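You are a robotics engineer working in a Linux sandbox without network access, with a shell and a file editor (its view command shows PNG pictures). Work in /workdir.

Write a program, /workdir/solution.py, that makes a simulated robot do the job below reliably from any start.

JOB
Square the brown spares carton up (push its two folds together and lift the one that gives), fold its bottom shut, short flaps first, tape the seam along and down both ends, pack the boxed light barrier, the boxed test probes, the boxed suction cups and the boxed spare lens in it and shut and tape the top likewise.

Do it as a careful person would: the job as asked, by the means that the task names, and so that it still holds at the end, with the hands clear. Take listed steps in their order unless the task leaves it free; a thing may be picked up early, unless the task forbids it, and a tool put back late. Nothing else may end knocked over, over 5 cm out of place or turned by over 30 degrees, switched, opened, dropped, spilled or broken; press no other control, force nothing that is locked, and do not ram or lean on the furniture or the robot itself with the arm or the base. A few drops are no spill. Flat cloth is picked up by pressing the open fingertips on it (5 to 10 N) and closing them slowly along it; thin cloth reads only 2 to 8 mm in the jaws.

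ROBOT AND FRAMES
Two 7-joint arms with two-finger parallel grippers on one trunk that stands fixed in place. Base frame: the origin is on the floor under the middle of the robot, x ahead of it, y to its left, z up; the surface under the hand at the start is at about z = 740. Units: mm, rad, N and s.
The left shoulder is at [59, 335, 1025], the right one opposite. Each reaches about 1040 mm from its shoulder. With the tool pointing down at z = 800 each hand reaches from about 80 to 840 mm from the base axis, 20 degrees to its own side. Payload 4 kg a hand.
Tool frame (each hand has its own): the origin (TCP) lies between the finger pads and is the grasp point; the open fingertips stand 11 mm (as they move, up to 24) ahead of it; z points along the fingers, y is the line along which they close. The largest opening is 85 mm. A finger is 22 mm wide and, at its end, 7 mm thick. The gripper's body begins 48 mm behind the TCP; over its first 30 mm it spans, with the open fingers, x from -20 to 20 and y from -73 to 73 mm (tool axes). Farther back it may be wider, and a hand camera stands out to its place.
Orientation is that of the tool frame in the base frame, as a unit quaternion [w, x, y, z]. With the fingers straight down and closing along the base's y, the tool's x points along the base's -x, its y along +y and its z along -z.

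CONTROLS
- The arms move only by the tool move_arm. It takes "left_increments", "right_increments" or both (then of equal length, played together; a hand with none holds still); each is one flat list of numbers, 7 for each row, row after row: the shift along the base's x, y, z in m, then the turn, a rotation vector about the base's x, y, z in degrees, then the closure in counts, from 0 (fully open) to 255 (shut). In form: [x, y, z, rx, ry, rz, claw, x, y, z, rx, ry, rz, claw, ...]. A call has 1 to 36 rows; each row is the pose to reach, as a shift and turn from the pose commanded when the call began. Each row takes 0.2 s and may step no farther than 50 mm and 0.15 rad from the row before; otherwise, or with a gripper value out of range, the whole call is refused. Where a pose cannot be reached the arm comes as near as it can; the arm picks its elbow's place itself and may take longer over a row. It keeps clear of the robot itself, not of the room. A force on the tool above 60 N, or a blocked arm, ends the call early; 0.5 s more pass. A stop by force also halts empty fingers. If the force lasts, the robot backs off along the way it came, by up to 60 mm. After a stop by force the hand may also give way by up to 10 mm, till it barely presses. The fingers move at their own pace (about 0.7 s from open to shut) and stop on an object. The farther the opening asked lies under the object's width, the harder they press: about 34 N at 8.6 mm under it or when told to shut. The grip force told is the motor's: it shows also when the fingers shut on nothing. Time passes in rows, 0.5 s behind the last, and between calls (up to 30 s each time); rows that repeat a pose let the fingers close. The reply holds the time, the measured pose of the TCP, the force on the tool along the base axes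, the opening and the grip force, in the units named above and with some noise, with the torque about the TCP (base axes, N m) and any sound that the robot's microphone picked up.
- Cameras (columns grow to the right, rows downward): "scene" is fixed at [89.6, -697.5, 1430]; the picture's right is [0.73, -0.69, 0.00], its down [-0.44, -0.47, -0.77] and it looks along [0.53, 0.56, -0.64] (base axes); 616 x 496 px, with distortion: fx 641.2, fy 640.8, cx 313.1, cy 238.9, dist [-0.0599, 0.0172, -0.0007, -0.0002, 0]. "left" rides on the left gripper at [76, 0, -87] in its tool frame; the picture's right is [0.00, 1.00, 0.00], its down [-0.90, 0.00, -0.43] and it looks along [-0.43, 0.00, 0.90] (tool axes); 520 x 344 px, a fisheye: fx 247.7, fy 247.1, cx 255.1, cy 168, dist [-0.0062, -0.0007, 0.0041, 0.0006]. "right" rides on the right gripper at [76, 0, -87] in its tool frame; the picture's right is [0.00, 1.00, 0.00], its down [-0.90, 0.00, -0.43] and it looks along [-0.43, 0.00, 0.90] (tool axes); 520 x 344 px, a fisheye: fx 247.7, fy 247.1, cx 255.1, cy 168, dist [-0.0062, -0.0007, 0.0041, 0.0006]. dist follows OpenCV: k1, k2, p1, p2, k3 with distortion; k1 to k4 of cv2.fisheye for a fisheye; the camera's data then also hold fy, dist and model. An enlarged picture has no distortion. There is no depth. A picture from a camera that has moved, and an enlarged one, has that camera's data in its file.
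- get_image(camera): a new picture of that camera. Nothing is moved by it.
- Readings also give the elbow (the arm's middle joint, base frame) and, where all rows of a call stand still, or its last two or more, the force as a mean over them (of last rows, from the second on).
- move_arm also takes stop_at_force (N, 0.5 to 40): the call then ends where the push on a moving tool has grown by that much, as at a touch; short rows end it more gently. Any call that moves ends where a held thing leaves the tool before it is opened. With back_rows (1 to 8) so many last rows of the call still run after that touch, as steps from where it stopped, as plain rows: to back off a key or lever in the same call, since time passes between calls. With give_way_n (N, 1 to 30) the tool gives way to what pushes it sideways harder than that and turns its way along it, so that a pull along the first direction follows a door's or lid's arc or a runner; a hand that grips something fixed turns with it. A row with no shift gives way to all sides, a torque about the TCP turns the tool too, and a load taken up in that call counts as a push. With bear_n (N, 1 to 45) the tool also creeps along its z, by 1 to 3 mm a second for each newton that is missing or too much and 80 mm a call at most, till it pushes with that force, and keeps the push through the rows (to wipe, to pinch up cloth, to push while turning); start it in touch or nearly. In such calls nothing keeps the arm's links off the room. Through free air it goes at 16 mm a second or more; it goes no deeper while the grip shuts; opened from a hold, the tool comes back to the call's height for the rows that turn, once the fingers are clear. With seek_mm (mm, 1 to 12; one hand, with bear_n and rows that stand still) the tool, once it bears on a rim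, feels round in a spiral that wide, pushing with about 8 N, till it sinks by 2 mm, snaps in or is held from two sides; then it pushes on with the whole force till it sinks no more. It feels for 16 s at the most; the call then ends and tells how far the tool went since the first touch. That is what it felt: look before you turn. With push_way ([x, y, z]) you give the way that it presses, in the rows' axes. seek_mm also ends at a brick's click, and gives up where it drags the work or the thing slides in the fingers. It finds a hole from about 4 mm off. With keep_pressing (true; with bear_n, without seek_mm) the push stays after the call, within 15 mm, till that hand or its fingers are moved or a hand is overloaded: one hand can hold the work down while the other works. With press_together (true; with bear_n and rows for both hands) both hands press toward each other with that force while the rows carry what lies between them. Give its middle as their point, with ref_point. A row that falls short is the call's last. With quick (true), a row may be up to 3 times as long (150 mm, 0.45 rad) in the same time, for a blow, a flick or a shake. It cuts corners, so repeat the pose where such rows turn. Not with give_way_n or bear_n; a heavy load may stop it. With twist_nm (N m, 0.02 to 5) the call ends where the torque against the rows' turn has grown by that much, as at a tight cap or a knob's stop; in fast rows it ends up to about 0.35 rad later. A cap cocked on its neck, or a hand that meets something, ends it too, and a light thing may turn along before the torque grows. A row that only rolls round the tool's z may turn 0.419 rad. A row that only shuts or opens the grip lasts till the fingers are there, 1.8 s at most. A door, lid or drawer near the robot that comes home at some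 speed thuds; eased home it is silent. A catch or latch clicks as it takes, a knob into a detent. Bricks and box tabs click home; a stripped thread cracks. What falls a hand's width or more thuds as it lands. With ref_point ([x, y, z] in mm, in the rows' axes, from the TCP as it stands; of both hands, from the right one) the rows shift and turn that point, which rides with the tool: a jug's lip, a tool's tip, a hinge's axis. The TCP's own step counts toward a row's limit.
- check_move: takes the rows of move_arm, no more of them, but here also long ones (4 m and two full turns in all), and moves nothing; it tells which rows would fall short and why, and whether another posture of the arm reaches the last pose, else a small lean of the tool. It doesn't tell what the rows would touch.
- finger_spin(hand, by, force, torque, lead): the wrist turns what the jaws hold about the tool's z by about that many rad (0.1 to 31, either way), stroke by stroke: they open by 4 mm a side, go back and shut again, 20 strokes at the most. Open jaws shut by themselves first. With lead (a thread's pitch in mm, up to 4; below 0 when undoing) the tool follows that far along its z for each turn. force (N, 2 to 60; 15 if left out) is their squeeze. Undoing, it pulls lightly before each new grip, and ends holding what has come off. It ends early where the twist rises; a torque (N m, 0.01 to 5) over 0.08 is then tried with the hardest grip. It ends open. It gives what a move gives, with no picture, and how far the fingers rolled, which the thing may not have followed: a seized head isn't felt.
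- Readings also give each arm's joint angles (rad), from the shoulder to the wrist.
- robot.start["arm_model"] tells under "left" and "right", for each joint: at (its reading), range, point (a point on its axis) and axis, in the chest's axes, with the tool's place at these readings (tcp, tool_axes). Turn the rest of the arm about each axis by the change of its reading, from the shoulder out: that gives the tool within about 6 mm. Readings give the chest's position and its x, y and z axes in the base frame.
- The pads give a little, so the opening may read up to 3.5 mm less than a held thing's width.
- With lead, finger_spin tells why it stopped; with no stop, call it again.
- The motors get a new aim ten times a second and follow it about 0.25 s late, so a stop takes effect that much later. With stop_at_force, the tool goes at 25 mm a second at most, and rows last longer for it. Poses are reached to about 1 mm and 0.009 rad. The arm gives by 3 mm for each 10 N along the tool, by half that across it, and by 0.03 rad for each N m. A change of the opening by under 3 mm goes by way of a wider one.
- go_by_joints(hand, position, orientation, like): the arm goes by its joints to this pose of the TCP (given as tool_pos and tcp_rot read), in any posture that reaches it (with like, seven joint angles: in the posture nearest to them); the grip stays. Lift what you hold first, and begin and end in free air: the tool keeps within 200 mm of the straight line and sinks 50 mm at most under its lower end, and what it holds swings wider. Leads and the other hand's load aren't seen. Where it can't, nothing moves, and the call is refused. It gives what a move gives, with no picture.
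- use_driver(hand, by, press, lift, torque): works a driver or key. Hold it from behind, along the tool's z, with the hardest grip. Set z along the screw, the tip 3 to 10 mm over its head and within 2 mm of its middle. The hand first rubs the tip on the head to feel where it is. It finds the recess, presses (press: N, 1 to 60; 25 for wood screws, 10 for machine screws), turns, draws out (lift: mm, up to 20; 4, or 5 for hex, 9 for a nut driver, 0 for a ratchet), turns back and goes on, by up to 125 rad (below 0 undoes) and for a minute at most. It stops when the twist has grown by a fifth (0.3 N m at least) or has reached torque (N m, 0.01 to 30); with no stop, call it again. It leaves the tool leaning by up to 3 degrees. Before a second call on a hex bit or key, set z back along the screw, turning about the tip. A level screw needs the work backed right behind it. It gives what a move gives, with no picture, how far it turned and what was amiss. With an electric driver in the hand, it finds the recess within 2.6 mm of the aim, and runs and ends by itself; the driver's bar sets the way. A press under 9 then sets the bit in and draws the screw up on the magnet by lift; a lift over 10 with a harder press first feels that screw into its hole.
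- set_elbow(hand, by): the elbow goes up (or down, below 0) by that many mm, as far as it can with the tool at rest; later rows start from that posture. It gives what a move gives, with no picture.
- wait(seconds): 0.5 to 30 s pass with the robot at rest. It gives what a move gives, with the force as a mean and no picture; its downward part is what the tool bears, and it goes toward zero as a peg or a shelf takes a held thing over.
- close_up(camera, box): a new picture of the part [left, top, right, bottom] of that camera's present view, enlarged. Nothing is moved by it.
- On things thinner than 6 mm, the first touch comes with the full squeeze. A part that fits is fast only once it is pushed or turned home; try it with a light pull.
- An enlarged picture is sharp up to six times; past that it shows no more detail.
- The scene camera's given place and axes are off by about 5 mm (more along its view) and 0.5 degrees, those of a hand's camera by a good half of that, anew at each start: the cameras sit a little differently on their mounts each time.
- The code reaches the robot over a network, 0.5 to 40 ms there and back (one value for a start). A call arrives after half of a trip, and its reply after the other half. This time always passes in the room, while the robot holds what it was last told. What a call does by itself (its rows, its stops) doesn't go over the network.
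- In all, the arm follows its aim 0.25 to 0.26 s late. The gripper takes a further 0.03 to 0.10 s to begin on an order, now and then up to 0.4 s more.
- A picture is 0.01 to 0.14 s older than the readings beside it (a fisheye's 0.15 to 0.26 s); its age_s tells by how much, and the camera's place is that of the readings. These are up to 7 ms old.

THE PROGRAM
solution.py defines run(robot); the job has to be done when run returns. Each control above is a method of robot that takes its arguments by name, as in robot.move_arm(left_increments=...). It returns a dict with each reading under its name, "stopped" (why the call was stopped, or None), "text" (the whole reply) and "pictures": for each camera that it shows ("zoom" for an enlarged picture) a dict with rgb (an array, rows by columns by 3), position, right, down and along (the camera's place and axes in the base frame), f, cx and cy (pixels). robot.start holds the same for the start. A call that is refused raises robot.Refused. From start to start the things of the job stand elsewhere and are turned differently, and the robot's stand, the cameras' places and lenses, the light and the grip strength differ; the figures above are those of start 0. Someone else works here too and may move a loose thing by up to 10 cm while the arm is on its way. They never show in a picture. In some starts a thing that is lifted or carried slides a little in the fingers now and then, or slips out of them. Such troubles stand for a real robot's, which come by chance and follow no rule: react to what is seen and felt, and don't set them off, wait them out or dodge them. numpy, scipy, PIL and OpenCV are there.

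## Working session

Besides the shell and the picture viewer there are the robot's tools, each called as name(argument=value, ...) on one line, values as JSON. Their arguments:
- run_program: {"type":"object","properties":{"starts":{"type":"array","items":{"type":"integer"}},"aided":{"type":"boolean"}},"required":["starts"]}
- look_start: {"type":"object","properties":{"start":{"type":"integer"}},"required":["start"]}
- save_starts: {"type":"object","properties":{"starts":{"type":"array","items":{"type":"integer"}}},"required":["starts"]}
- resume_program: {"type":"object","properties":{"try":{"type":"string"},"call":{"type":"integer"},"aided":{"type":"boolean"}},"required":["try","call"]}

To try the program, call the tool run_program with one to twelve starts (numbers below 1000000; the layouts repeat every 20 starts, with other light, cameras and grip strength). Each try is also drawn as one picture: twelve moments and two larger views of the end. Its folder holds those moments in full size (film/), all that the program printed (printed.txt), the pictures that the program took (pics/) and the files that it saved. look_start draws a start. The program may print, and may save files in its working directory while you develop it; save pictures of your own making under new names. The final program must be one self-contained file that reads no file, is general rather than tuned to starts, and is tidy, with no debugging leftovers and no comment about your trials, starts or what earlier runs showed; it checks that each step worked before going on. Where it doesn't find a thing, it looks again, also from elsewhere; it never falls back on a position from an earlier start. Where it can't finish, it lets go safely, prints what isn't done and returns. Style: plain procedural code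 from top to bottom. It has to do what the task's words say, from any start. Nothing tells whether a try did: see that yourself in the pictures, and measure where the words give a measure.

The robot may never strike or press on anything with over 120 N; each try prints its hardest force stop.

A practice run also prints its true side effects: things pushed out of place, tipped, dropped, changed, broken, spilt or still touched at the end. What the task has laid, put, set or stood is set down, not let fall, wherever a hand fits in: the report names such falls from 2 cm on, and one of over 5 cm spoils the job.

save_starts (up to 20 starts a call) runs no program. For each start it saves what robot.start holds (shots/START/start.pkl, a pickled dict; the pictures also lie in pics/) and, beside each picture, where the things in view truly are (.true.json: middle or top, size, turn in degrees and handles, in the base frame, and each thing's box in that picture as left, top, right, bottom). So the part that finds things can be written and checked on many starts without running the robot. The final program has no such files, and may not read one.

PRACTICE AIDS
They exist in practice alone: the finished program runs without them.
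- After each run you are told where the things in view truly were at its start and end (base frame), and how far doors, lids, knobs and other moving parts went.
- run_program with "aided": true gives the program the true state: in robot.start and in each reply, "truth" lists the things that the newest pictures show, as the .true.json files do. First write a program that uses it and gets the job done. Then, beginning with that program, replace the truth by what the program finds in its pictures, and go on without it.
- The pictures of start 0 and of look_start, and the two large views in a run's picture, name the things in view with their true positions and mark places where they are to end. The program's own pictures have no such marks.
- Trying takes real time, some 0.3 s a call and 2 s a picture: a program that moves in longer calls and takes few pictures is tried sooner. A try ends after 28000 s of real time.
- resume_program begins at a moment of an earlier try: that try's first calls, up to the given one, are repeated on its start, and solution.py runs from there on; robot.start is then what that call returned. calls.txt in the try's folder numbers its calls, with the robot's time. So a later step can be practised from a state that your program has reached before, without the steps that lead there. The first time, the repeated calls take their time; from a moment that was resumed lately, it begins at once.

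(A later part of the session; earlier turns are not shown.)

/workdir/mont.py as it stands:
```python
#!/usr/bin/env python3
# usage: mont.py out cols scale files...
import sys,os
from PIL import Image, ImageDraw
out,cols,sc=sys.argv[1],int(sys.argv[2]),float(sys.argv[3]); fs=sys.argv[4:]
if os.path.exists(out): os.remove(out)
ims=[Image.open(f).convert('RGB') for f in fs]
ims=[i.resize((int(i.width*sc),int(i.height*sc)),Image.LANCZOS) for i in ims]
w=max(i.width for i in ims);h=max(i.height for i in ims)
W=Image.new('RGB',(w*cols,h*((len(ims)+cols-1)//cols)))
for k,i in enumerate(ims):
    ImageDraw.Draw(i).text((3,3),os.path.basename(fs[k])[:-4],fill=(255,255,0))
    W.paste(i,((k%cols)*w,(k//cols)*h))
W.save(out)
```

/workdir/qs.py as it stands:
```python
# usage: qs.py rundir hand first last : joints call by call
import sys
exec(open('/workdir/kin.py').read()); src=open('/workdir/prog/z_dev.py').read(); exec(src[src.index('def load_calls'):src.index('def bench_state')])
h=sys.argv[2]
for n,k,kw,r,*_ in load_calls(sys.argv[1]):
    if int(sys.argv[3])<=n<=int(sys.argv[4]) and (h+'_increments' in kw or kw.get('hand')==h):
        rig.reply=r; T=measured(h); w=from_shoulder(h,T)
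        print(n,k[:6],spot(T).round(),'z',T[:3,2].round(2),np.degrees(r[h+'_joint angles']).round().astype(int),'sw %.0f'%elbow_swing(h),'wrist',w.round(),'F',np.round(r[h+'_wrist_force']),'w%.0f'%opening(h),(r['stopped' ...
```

```bash
cd /workdir; tail -30 runs/059_start48/log.txt; echo; tail -25 runs/059_start9/log.txt
```

```text
   fit t816 tape gun [ 442. -518.] 10.2  q1.00 err [-0.2 -0.8] 0.2
gun up    t827 #388  F [-1.7  1.3 13.9] [ 0.9 -1.  -3.6] w 56 22 
   q  [  28   43    1  117 -110   47  -24] [-49   4  16 124 -54  54 -71]
   gun tipped 3.0 match 0.84
   gun truly [ 0.7  0.7 26.6] by tilt 4.0 by yaw 7.6
   press right 0.9 [ 1.1 -5.8 -3.7]
start     t845 #395  F [-3.9  3.3 22. ] [ 0.4 -5.4 -4.9] w 66 22 {'rip': 1, 'snap': 1}
corner    t856 #397  F [-2.7 -0.4 20.7] [0.  0.9 2.2] w 70 22 {'rip': 3}
   press right 2.4 [0.  0.9 2.2]
   press right 0.7 [ 0.5 -0.1  3.9]
middle    t861 #399  F [-3.  -0.1 22.3] [-0.3 -0.1  4.1] w 73 22 {'rip': 2}
   felt [ 0.   0.  -1.2] [-0.7  0.1 -3.4]
   q middle [  28   44    1  116 -111   47  -23] [-41 -10 -72 125  40  24 -53]
alone     t876 #403  F [-0.2  0.  -0.6] [-0.5 -1.3  5.6] w 74 22 {'rip': 3}
steady    t881 #405  F [ 1.3 -6.  19.7] [-1.2  0.5  3.9] w 57 22 
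   q  [  8  76 -55  56  -5  61 -85] [ -91  -23 -148  106   51   55  -70]
edge      t890 #407  F [ 0.  -6.  21.1] [-1.5  3.2 -3.5] w 61 22 {'rip': 2}
   press right 2.8 [-1.5  3.2 -3.5]
   press right 0.7 [-1.   5.4 -3.9]
last wall t894 #409  F [ 0.2 -5.4 21.1] [ 0.1  3.1 -3.1] w 65 22 
   press right 3.2 [ 0.1  3.1 -3.1]
   press right 2.0 [-0.6  4.2 -3. ]
   press right 1.2 [-1.8  4.8 -4.4]
last wall t899 #412  F [-1.8  1.2 22.9] [-0.2  1.6 -4.1] w 71 22 {'rip': 1}
   press right 4.6 [-0.2  1.6 -4.1]
   press right 1.4 [-0.5  4.8 -3.9]
last wall t902 #414  F [-1.3 -0.2 21.9] [-1.3  3.3 -3.8] w 74 22 {'rip': 1, 'snap': 1}
   stop: stopped in row 2 (right hand): the arm was blocked (forearm on the robot's body); the commanded pose is now the measured one F [ 0.9 -0.7  0.6] [-0.3  1.6 -4.6]
FAILED    t903 #416 [535, -188, 792] -80.0 90 bt=90 ft=90 lb=90 lt=90 lw=88 rt=90 F [ 0.9 -0.7  0.6] [-0.3  1.6 -4.6] w 76 22 
   q stopped in row 2 (right hand): the arm was blocked (forearm on the robot's body); the commanded pose is now the measured one [  9  75 -52  55  -7  61 -84] [ -90  -52 -153   89   47   66  -67]

   short -0.5
set       t786 #360  F [ 1.4 -0.3  0.1] [ 0.  -0.3 -0.2] w 48 49 
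   fit t794 carton [ 454. -191.] 8.3 [87.8] q0.89 err [ 0.4 -1.1] -0.7 th 88
   share 0.89842147 0.16115405
packed    t794 #366  F [ 0.4 -0.6  1.2] [ 0.2 -0.3 -0.5] w 85 49 
STEP fold the top shut
   fit t806 carton [ 455. -190.] 8.3 [87.4] q0.91 err [1.6 0. ] -0.7 th 88
shorts    t820 #376 [527, -180, 792] -83.0 90 bb=90 fb=90 lb=90 lt=91 lw=88 rb=90 rt=92 F [0.4 3.2 2. ] [-0.7 -1.1  4.9] w 61 86 
   fit t826 carton [ 457. -195.] 7.5  q0.84 err [ 0.8 -4.2] 0.5 th 88
pinched   t830 #382  F [-0.4  0.3  0. ] [-0.5 -1.4  5.3] w 3 86 
52        t832 #384 [527, -180, 793] -83.0 90 bb=90 fb=90 ft=50 lb=90 lt=92 lw=88 rb=90 rt=93 F [-0.3  3.1  0.3] [ 0.2 -0.8  4.2] w 4 86 
   UNEXPECTED bt 0.6
near      t839 #385  F [ 4.4 -0.2  0.3] [-6.  -1.7  9.8] w 4 86 
shut      t849 #389  F [-2.4 -0.2 13.3] [-3.9 -1.1 10.4] w 56 86 
held      t851 #391 [530, -179, 792] -82.0 90 bb=90 bt=90 fb=90 ft=89 lb=90 lt=90 lw=89 rb=90 rt=90 F [-2.5 -0.1 13.9] [-0.1 -0.3 -0.3] w 56 85 
   fit t853 carton [ 459. -190.] 8.2 [88.5] q0.89 err [-0.3  0.2] 0.2 th 89
STEP tape the top
   fit t863 tape gun [ 440. -619.] 9.3  q0.98 err [ 2.  -1.2] -0.7
   stop: stopped in row 9 (right hand): the held thing left the tool; the commanded pose is now the measured one F [-0.7  2.4  7.1] [ 0.   0.4 -0.5]
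gun up    t874 #406  F [-3.6  2.5 19.4] [-0.4 -0.8 -0.5] w 57 0 
   q  [  29   43    1  116 -109   47  -25] [-65  15   6 110 -52  60 -70]
   gun tipped -15.5 match 0.00
   gun truly [ 52.5 241.3 172.6] by tilt -121.1 by yaw 108.0
FAILED    t886 #412 [530, -179, 792] -82.0 90 bt=90 ft=90 lt=90 lw=89 rt=90 F [-4.2  6.1 29.2] [-0.3  0.7 -0.1] w 57 0 
   q the tape gun has slipped out [  28   44    1  116 -109   47  -25] [-68  31 -15 102 -58  69  77]
```

```bash
cd /workdir; python3 qs.py runs/059_start48 right 384 416; echo; python3 qs.py runs/059_start9 right 395 412; ./mont.py v/a.png 2 1 runs/059_start48/film/11_903s.png runs/059_start9/film/11*.png; grep -n "left the tool" runs/05[6-9]*/log.txt | cut -c1-170
```

```text
384 go_by_ [ 390. -544.  901.] z [ 0.7  0.1 -0.8] [-62  21   2 134 -78  42 -37] sw 0 wrist [ 128. -246.  107.] F [1. 0. 0.] w85 
385 move_a [ 390. -545.  770.] z [ 0.7  0.1 -0.7] [ -60   47    5  138 -110   47    4] sw -3 wrist [ 126. -246.  -25.] F [ 0. -0. -0.] w53 
386 move_a [ 390. -545.  771.] z [ 0.7  0.1 -0.7] [ -60   47    5  138 -110   47    4] sw -3 wrist [ 127. -246.  -25.] F [-0.  1.  0.] w22 
387 move_a [ 388. -546. 1020.] z [ 0.7  0.1 -0.8] [-49   4  16 124 -54  54 -71] sw -1 wrist [ 126. -246.  226.] F [ 1. -1. -4.] w22 
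389 go_by_ [ 514. -530. 1023.] z [ 0.7  0.6 -0.5] [-66  32 -14 101 -58  69  76] sw 9 wrist [ 249. -367.  152.] F [-0. -0. -5.] w22 
391 move_a [ 513. -529. 1023.] z [ 0.7  0.6 -0.5] [-66  32 -14 101 -58  69  76] sw 9 wrist [ 248. -367.  152.] F [ 0. -0. -5.] w22 
394 move_a [ 501. -455.  917.] z [ 0.6  0.6 -0.5] [-63  38 -17 117 -67  53  96] sw 11 wrist [ 246. -293.   57.] F [ 1. -6. -4.] w22 
395 move_a [ 500. -454.  953.] z [ 0.6  0.6 -0.5] [-63  33 -17 116 -65  56  90] sw 10 wrist [ 245. -292.   93.] F [ 0. -5. -5.] w22 
396 move_a [ 475. -294. 1057.] z [ 0.7  0.  -0.7] [-52 -14 -46 130 -45  19  52] sw -18 wrist [195.  34. 250.] F [-1.  0. -0.] w22 
397 move_a [ 470. -256. 1057.] z [ 0.7 -0.  -0.7] [-59 -22 -59 130 -42  19  43] sw -31 wrist [186.  88. 246.] F [0. 1. 2.] w22 
398 move_a [ 469. -256. 1057.] z [ 0.7 -0.  -0.7] [-59 -22 -59 130 -42  19  43] sw -31 wrist [186.  89. 246.] F [ 0. -0.  4.] w22 
399 move_a [ 456. -172. 1057.] z [ 0.7 -0.  -0.7] [-61 -33 -68 125 -44  27  30] sw -49 wrist [174. 169. 247.] F [-0. -0.  4.] w22 
400 set_el [ 456. -170. 1057.] z [ 0.7 -0.  -0.7] [-41 -10 -72 125  40  24 -53] sw -15 wrist [174. 168. 247.] F [ 1. -0.  6.] w22 
403 move_a [ 435.  -38. 1043.] z [ 0.8 -0.2 -0.6] [ -70  -33 -115  106   29   43  -51] sw -35 wrist [142. 373. 206.] F [-0. -1.  6.] w22 
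405 set_el [ 435.  -37. 1043.] z [ 0.8 -0.2 -0.6] [ -91  -23 -148  106   51   55  -70] sw -16 wrist [142. 375. 206.] F [-1.  0.  4.] w22 
406 move_a [419.  59. 976.] z [ 0.8 -0.4 -0.4] [ -91  -48 -155   85   48   72  -63] sw -20 wrist [117. 530.  86.] F [-2.  4. -4.] w22 
407 move_a [419.  59. 976.] z [ 0.8 -0.4 -0.4] [ -91  -48 -155   85   48   72  -63] sw -20 wrist [117. 530.  86.] F [-2.  3. -4.] w22 
408 move_a [419.  57. 976.] z [ 0.8 -0.4 -0.4] [ -91  -47 -155   86   48   71  -63] sw -20 wrist [116. 527.  87.] F [-1.  5. -4.] w22 
409 move_a [420.  55. 953.] z [ 0.8 -0.4 -0.4] [ -91  -50 -154   86   47   70  -65] sw -20 wrist [118. 528.  61.] F [ 0.  3. -3.] w22 
410 move_a [419.  54. 953.] z [ 0.8 -0.4 -0.4] [ -90  -50 -154   87   47   69  -65] sw -21 wrist [117. 524.  63.] F [-1.  4. -3.] w22 
411 move_a [420.  52. 952.] z [ 0.8 -0.4 -0.4] [ -90  -50 -154   87   47   69  -65] sw -20 wrist [117. 522.  63.] F [-2.  5. -4.] w22 
412 move_a [420.  50. 937.] z [ 0.8 -0.4 -0.4] [ -90  -51 -153   88   47   67  -66] sw -21 wrist [117. 522.  44.] F [-0.  2. -4.] w22 
413 move_a [422.  48. 937.] z [ 0.8 -0.4 -0.4] [ -90  -51 -153   89   47   66  -67] sw -21 wrist [118. 517.  47.] F [-0.  5. -4.] w22 
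414 move_a [422.  46. 932.] z [ 0.8 -0.4 -0.4] [ -90  -52 -153   89   47   66  -67] sw -21 wrist [119. 517.  40.] F [-1.  3. -4.] w22 
415 move_a [423.  45. 931.] z [ 0.8 -0.4 -0.4] [ -90  -52 -153   89   47   66  -67] sw -22 wrist [121. 517.  40.] F [-0.  2. -5.] w22 stopped in row 2 (right hand): the arm was blocked (forearm 

395 move_a [ 404. -232. 1039.] z [ 0.2  0.  -1. ] [ 14   0  -4 109   2  59 -10] sw 0 wrist [283.  94. 317.] F [ 1. -0. -1.] w85 
396 go_by_ [ 429. -520. 1120.] z [ 0. -0. -1.] [-26  14   1  77   0  89  28] sw -1 wrist [ 369. -184.  404.] F [-0.  0. -0.] w85 
397 go_by_ [ 396. -569. 1040.] z [ 0.  -0.2 -1. ] [-26  10   3  98   9  65 -55] sw -1 wrist [ 327. -172.  318.] F [-1. -0.  1.] w85 
398 move_a [ 396. -569.  928.] z [ 0.  -0.2 -1. ] [-28  17   1 111  12  45 -60] sw -0 wrist [ 328. -173.  206.] F [1. 0. 0.] w85 
401 go_by_ [ 388. -645.  900.] z [ 0.7  0.1 -0.7] [-70  28   1 119 -66  47 -47] sw 0 wrist [ 124. -344.  105.] F [0. 1. 0.] w85 
402 move_a [ 388. -645.  770.] z [ 0.7  0.1 -0.7] [-73  48  -3 121 -87  39 -16] sw 4 wrist [ 124. -344.  -26.] F [-0. -0. -0.] w52 
403 move_a [ 388. -645.  771.] z [ 0.7  0.1 -0.7] [-73  48  -3 122 -87  39 -16] sw 4 wrist [ 123. -344.  -25.] F [ 1.  0. -1.] w22 
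404 move_a [ 388. -644. 1022.] z [ 0.7  0.1 -0.7] [-65  15   6 110 -52  60 -70] sw -1 wrist [ 124. -341.  227.] F [ 0.  0. -0.] w0 stopped in row 9 (right hand): the held thing left the tool;
405 move_a [ 389. -645. 1021.] z [ 0.7  0.1 -0.7] [-65  15   6 110 -52  60 -70] sw -1 wrist [ 125. -343.  225.] F [-0. -1. -0.] w0 
407 go_by_ [ 506. -533. 1022.] z [ 0.7  0.6 -0.5] [-68  31 -15 102 -58  69  77] sw 9 wrist [ 239. -368.  150.] F [-1.  0.  0.] w0 
409 move_a [ 506. -533. 1022.] z [ 0.7  0.6 -0.5] [-68  31 -15 102 -58  69  77] sw 9 wrist [ 239. -368.  150.] F [-0. -0.  0.] w0 
runs/056_start17/log.txt:85:   stop: stopped in row 4 (left hand): the held thing left the tool; the commanded pose is now the measured one F [-0.4 -0.1 -0.5] [ 0.4 -0.1 
runs/056_start17/log.txt:88:   stop: stopped in row 10 (right hand): the held thing left the tool; the commanded pose is now the measured one F [-0.7  3.5 -1.1] [-0.8 -1.
runs/056_start19/log.txt:69:   stop: stopped in row 1 (left hand): the held thing left the tool; the commanded pose is now the measured one F [-0.6  0.2 -0.1] [ 0.  -0.7 
runs/056_start41/log.txt:88:   stop: stopped in row 1 (right hand): the held thing left the tool; the commanded pose is now the measured one F [0.  0.2 0.9] [-2.2 -0.5  4
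runs/059_start17/log.txt:99:   stop: stopped in row 13 (left hand): the held thing left the tool; the commanded pose is now the measured one F [0.7 2.  0.2] [ 0.1 -1.6  0
runs/059_start17/log.txt:102:   stop: stopped in row 5 (left hand): the held thing left the tool; the commanded pose is now the measured one F [-0.3 -1.7  0.2] [ 0.1 -0.1
runs/059_start9/log.txt:117:   stop: stopped in row 13 (left hand): the held thing left the tool; the commanded pose is now the measured one F [0.3 0.8 1.7] [-1.2 -1.1  1
runs/059_start9/log.txt:175:   stop: stopped in row 9 (right hand): the held thing left the tool; the commanded pose is now the measured one F [-0.7  2.4  7.1] [ 0.   0.4
```

View /workdir/v/a.png

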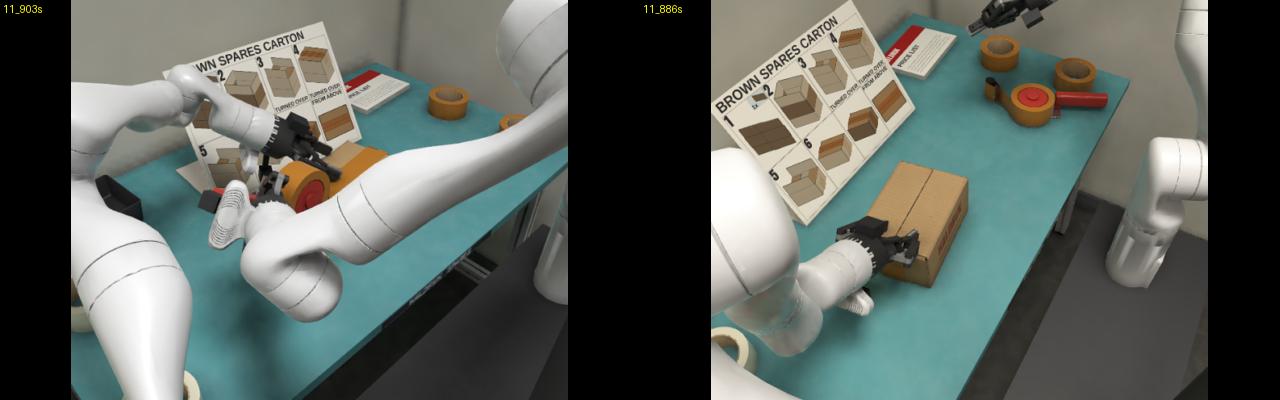

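```bash
cd /workdir; sed -n 93,106p runs/059_start17/log.txt | cut -c1-200; echo; sed -n 112,124p runs/059_start9/log.txt | cut -c1-200; grep -A1 "^steady" runs/059*/log.txt | grep " q " ; cat kin.py; cat mock.py
```

```text
squeezed  t539 #229  F [-8.4 17.8  4.8] [  8.4 -17.3  -0.9] w 42 42 
down      t541 #230  F [-3.1 18.3  3.4] [  1.9 -16.8   4.9] w 46 46 
squeezed  t547 #232  F [ 0.5 17.6  2. ] [  0.5 -17.1  -0.3] w 42 34 
down      t553 #233  F [ 0.5 19.6  2.3] [  1.3 -17.8   8.8] w 46 47 
squeezed  t568 #240  F [ 1.2 18.4  4.2] [ -1.4 -18.8   2.1] w 42 43 
down      t573 #241  F [ 2.4 17.9  5.1] [ -1.2 -19.    5.7] w 46 46 
   stop: stopped in row 13 (left hand): the held thing left the tool; the commanded pose is now the measured one F [0.7 2.  0.2] [ 0.1 -1.6  0.3]
squeezed  t581 #244  F [ 0.2 17.2  3.4] [ -0.6 -19.9   2.9] w 42 40 
down      t584 #245  F [-3.7 19.6  5.5] [  2.  -15.9   5.3] w 55 47 
   stop: stopped in row 5 (left hand): the held thing left the tool; the commanded pose is now the measured one F [-0.3 -1.7  0.2] [ 0.1 -0.1  0.4]
STEP pack the boxes
   fit t602 carton [ 453. -190.] 8.0 [84.] q0.84 err [-0.9  0. ] 0.0 th 88
   fit t614 t barrier [303.  78.] -78.1  q0.95 err [-0.9  0.9] -0.1
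gripped   t618 #260  F [0.1 0.6 0.5] [-0.4  0.1 -0.7] w 45 49 

down      t589 #262  F [-0.7 15.8  3.7] [ -0.3 -15.4  -0.6] w 46 46 
squeezed  t594 #264  F [-0.9 17.   1.8] [  0.9 -17.2   2.8] w 42 42 
down      t600 #265  F [-0.1 21.9  5.9] [  3.5 -17.7   7. ] w 47 48 
squeezed  t613 #272  F [-1.2 17.1  2.7] [ -1.  -16.8   4.2] w 42 42 
down      t619 #273  F [ 0.3 18.1  2.5] [  0.3 -18.7   0.9] w 46 46 
   stop: stopped in row 13 (left hand): the held thing left the tool; the commanded pose is now the measured one F [0.3 0.8 1.7] [-1.2 -1.1  1.3]
squeezed  t627 #276  F [-0.5 17.   1.3] [ -0.3 -16.3   2.1] w 40 42 
down      t629 #277  F [-4.3 15.9  6.3] [  0.3 -17.7   5.8] w 48 47 
STEP pack the boxes
   fit t648 carton [ 454. -191.] 8.3 [88.7] q0.90 err [ 0.5 -0.5] -0.7 th 88
   fit t652 t barrier [616.  48.] 122.6  q0.94 err [-0.6 -0.5] -0.4
gripped   t656 #291  F [-0.6  0.3  0.6] [-0.4  0.1 -0.2] w 46 49 
lifted    t658 #292  F [ 0.1 -0.6 -0.5] [ 0.6  0.2 -0.4] w 46 49 
runs/059_start17/log.txt-   q  [  7  68 -56  61  -6  54 -93] [ -85  -10 -147  110   57   59  -65]
runs/059_start17/log.txt-   q  [  9  76 -55  55  -4  61 -86] [ -94  -21 -155  109   58   56  -76]
runs/059_start19/log.txt-   q  [  7  69 -57  60  -6  56 -93] [ -81  -12 -142  110   58   57  -68]
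runs/059_start19/log.txt-   q  [  8  75 -55  59  -5  58 -86] [-103  -20 -169  113   66   59  -84]
runs/059_start41/log.txt-   q  [  5  68 -57  65  -6  52 -94] [ -64  -13 -123  111   54   52  -62]
runs/059_start41/log.txt-   q  [  8  76 -55  57  -4  60 -85] [ -94  -22 -155  110   59   56  -79]
runs/059_start48/log.txt-   q  [  7  69 -56  61  -6  55 -93] [ -74  -13 -132  107   49   56  -57]
runs/059_start48/log.txt-   q  [  8  76 -55  56  -5  61 -85] [ -91  -23 -148  106   51   55  -70]
runs/059_start54/log.txt-   q  [  1  68 -58  66  -5  55 -91] [ 68  14  -4 102  58  70 -68]
runs/059_start54/log.txt-   q  [  3  75 -56  60  -3  61 -84] [-100  -27 -163   97   52   63  -71]
runs/059_start9/log.txt-   q  [  5  68 -58  65  -5  50 -95] [ -91   -8 -154  111   59   58  -64]
exec(open('/workdir/u.py').read()); exec(open('/workdir/prog/c_steps.py').read()); exec(open('/workdir/fk.py').read())
np.set_printoptions(precision=1,suppress=True,linewidth=200)
def setq(h,q):
    T,P,A=forward_kinematics(h,q); x,y,z,w=Rotation.from_matrix(T[:3,:3]).as_quat()
    rig.reply=dict(rig.reply or {},**{h+'_joint angles':q,h+'_elbow':P[3],h+'_tcp_rot':[w,x,y,z],h+'_tool_pos':spot(T)}); rig.aim[h]=T
def show(h,tag):
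    P=forward_kinematics(h,rig.reply[h+'_joint angles'])[1]
    print('   %-8s'%tag,np.degrees(rig.reply[h+'_joint angles']).round().astype(int),'sw %.0f'%elbow_swing(h),'elbow',P[3].round(),'wrist',P[5].round())
def walk(h,P,tag=None):
    Q=[]
    for p in P:
        for row in rows_between(rig.aim,{h:p},45,.14):
            setq(h,joints_after(h,[row[h]])); Q.append(np.r_[np.degrees(rig.reply[h+'_joint angles']),elbow_swing(h)])
    if tag: show(h,tag)
    return np.array(Q)
def lift(h,tag=None,lim=15):
    q=np.array(rig.reply[h+'_joint angles']); T0=rig.aim[h]
    for _ in range(90):
        T,P,A=forward_kinematics(h,q); J=np.r_[np.cross(A,spot(T)-P).T/300,A.T]; n=np.linalg.svd(J)[2][-1]; g=np.cross(A[:3],P[3]-P[:3])[:,2]@n[:3]
        way=unit(P[5]-P[1]); up=unit(Z-way*way[2]); e=P[3]-P[1]
        if abs(np.degrees(np.arctan2(e@np.cross(up,way),e@up)))<lim: break
        q+=n*np.clip(g/300,-.08,.08)+np.linalg.pinv(J)@np.r_[(spot(T0)-spot(T))/300,rotation_between(T,T0)]
    setq(h,q)
    if tag: show(h,tag)
# kinematic smoke test: no physics, things are where the truth files say
import os,sys,json,glob,pickle,numpy as np
os.makedirs('/tmp/mock',exist_ok=True); os.chdir('/tmp/mock')
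exec(open('/workdir/solution.py').read()); exec(open('/workdir/fk.py').read())
def caller():
    import inspect
    return [f.function for f in inspect.stack() if f.function not in('<genexpr>','caller','go_by_joints','move_arm','f','send_rows','move','travel','fly','move_one','go_to_look','locate','roll','grip','press')][0]
class Mock:
    class Refused(Exception): pass
    def __init__(s,st):
        s.start=pickle.load(open(f'/workdir/shots/{st}/start.pkl','rb')); s.start['text']=''; s.r=dict(s.start); s.pose={}; s.t=0; s.warn=set()
        rig.reply=s.start
        for h in HANDS: s.pose[h]=measured(h)
    def reply(s,stop=None):
        s.r=dict(s.r,stopped=stop,text='heard: rip',clock=s.t)
        for h,sg in zip(HANDS,(1,-1)):
            x,y,z,w=Rotation.from_matrix(s.pose[h][:3,:3]).as_quat(); s.r[h+'_tcp_rot']=[w,x,y,z]; s.r[h+'_tool_pos']=spot(s.pose[h]); s.r[h+'_wrist_force']=[0,10*sg,9]; s.r[h+'_elbow']=forward_kinematics(h,s.r[h+'_joint angles'])[1][3]
        return s.r
    def move_arm(s,stop_at_force=None,**k):
        import inspect
        for h in HANDS:
            if h+'_increments' not in k: continue
            rows=np.reshape(k[h+'_increments'],(-1,7)); assert len(rows)<=36; last=s.pose[h]; P=[]
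            for r in rows:
                p=at(*(spot(s.pose[h])+r[:3]*1000))@rotated(Rotation.from_rotvec(np.radians(r[3:6])).as_matrix()@s.pose[h][:3,:3]); P.append(p)
                rv=rotation_between(last,p); assert apart(last,p)<=50.01 and (np.linalg.norm(rv)<=.1501 or abs(rv@p[:3,2])>.999*np.linalg.norm(rv) and np.linalg.norm(rv)<.419),(apart(last,p),rv)
                d=np.linalg.norm(from_shoulder(h,p)); last=p
                if wrist_bend(h,p)>111: s.warn.add((h,'J6',[f.function for f in inspect.stack() if f.function not in('move_arm','f','send_rows','move','travel','fly','move_one','go_to_look','locate')][0]))
                if not 250<d<730: s.warn.add((h,'far' if d>500 else 'near',[f.function for f in inspect.stack() if f.function not in('move_arm','f','send_rows','move','travel','fly','move_one')][0]))
            a0=rig.aim[h]; keep=rig.reply; q=np.array(s.r[h+'_joint angles']); fn=[f.function for f in inspect.stack() if f.function not in('move_arm','f','send_rows','move','travel','fly','move_one','go_to_look','locate','roll','grip','press')][0]
            for p in P:
                rig.reply={h+'_joint angles':q}; q=joints_after(h,[p]); rig.aim[h]=p; d=np.degrees(q)
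                for j in (0,2,4,6):
                    if abs(d[j])>170: s.warn.add((h,'J%d'%(j+1),fn))
                if abs(d[1])>110: s.warn.add((h,'J2',fn))
                if abs(d[5])>115 or d[5]<-5: s.warn.add((h,'J6' if d[5]>0 else 'J6-',fn))
            rig.aim[h]=a0; rig.reply=keep
            if os.environ.get('V') and h in os.environ['V']: print(fn,h[0],np.degrees(q).round().astype(int))
            s.r[h+'_joint angles']=q; s.pose[h]=last; s.r[h+'_grip_width']=85-rows[-1,6]/3
        s.t+=.2*len(rows)+.5
        return s.reply('stopped in row %d: the force changed by as much as was asked'%len(rows) if stop_at_force and len(rows)<36 and rows[-1,2]<0 and 'take_box' not in [f.function for f in inspect.stack()] else None)
    def wait(s,seconds): s.t+=seconds; return s.reply()
    def set_elbow(s,hand,by):
        s.t+=2; q=np.array(s.r[hand+'_joint angles'])
        for _ in range(60*(by>0)):
            T,P,A=forward_kinematics(hand,q); J=np.r_[np.cross(A,spot(T)-P).T/300,A.T]; n=np.linalg.svd(J)[2][-1]; g=np.cross(A[:3],P[3]-P[:3])[:,2]@n[:3]
            way=unit(P[5]-P[1]); up=unit(Z-way*way[2]); e=P[3]-P[1]
            if abs(np.degrees(np.arctan2(e@np.cross(up,way),e@up)))<15: break
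            q+=n*np.clip(g/300,-.08,.08)+np.linalg.pinv(J)@np.r_[(spot(s.pose[hand])-spot(T))/300,rotation_between(T,s.pose[hand])]
        s.r[hand+'_joint angles']=q; return s.reply()
    def go_by_joints(s,hand,position,orientation,like):
        fn=caller(); q0=np.array(s.r[hand+'_joint angles']); a=at(*position)@rotated(Rotation.from_quat([*orientation[1:],orientation[0]]).as_matrix())
        s.r[hand+'_joint angles']=np.array(like,float); rig.reply=s.r; keep=rig.aim[hand]; rig.aim[hand]=forward_kinematics(hand,like)[0]; q1=joints_after(hand,[a]); rig.aim[hand]=keep
        T=[forward_kinematics(hand,q0+(q1-q0)*u)[0] for u in np.linspace(0,1,15)]; low=[placed(t,np.r_[HAND_OUTLINE,[(0,50,20),(0,-50,20)]])[:,2].min() for t in T]
        A,B=spot(T[0]),spot(T[-1]); dev_=max(np.linalg.norm(spot(t)-A-(B-A)*np.clip((spot(t)-A)@(B-A)/max((B-A)@(B-A),1e-6),0,1)) for t in T); sink=min(A[2],B[2])-min(spot(t)[2] for t in T)
        if sink>42 or dev_>120: s.warn.add((hand,'path sink %d low %d dev %d'%(sink,min(low),dev_),fn))
        if (np.abs(q1)>JOINT_LIMITS+.05).any(): s.warn.add((hand,'limit %s'%np.degrees(q1).round().astype(int),fn))
        if os.environ.get('V') and hand in os.environ['V']: print(fn,hand[0],'JOINTS',np.degrees(q1).round().astype(int),'dq %.0f sink %.0f dev %.0f'%(np.degrees(np.abs(q1-q0).max()),sink,dev_))
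        s.t+=.7+np.degrees(np.abs(q1-q0).max())/20; s.r[hand+'_joint angles']=q1; s.pose[hand]=a; return s.reply()
    def get_image(s,camera): return s.start
_snap={}
def snapshot(hand):
    if hand not in _snap: _snap[hand]=view_of(hand,rig.robot.start['pictures'][hand])
    return _snap[hand]
def refit(view,thing): return True
def holds_box(box): return True
def holds_gun(): return True
def share_of(*a): return 1.0
def press(*a): return BASE
def tape_runs(): return True
def tape_contrast(*a): return np.ones(3)
def dev_ends(m): pass
def calibrate(h,t):
    for camera, gaze in ((-Y, -Z), (Y, -Z), (Y, (0, -0.6, -1))): locate(h, t, lambda pose: eye(spot(pose) + 40*Z, 240, camera, gaze))
def seek(views,thing):
    n={'tape gun':'red tape gun','carton':'brown spares carton'}.get(thing.name,thing.name)
    t=T.get(n) or {'tape gun':dict(centre=[439,T.get('brown spares carton',{'centre':[0,-250]})['centre'][1]-350],yaw=10),'carton':dict(centre=[521,-283],yaw=-153)}[thing.name]
    thing.pose=at(*t['centre'][:2],TABLE)@turn(Z,t['yaw']+90*('carton' in n or 'lens' in n))@at(0,-70*('carton' in n),0)
_pp=plan_places
def plan_places():
    bench.free=filled([block(500,1200,0,spot(bench.gun.pose)[0]-15,-150)]); _pp()
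for st in map(int,sys.argv[1:]):
    T={}
    for f in glob.glob(f'/workdir/shots/{st}/pics/*.true.json'):
        for t in json.load(open(f))['things']: T[t['name']]=t
    m=Mock(st); dev.n=0; run(m); print(st,'t%.0f #%d'%(m.t,dev.n),'; '.join(' '.join((w[0][0],)+w[1:]) for w in sorted(m.warn) if w[1]!='J6-'))
```

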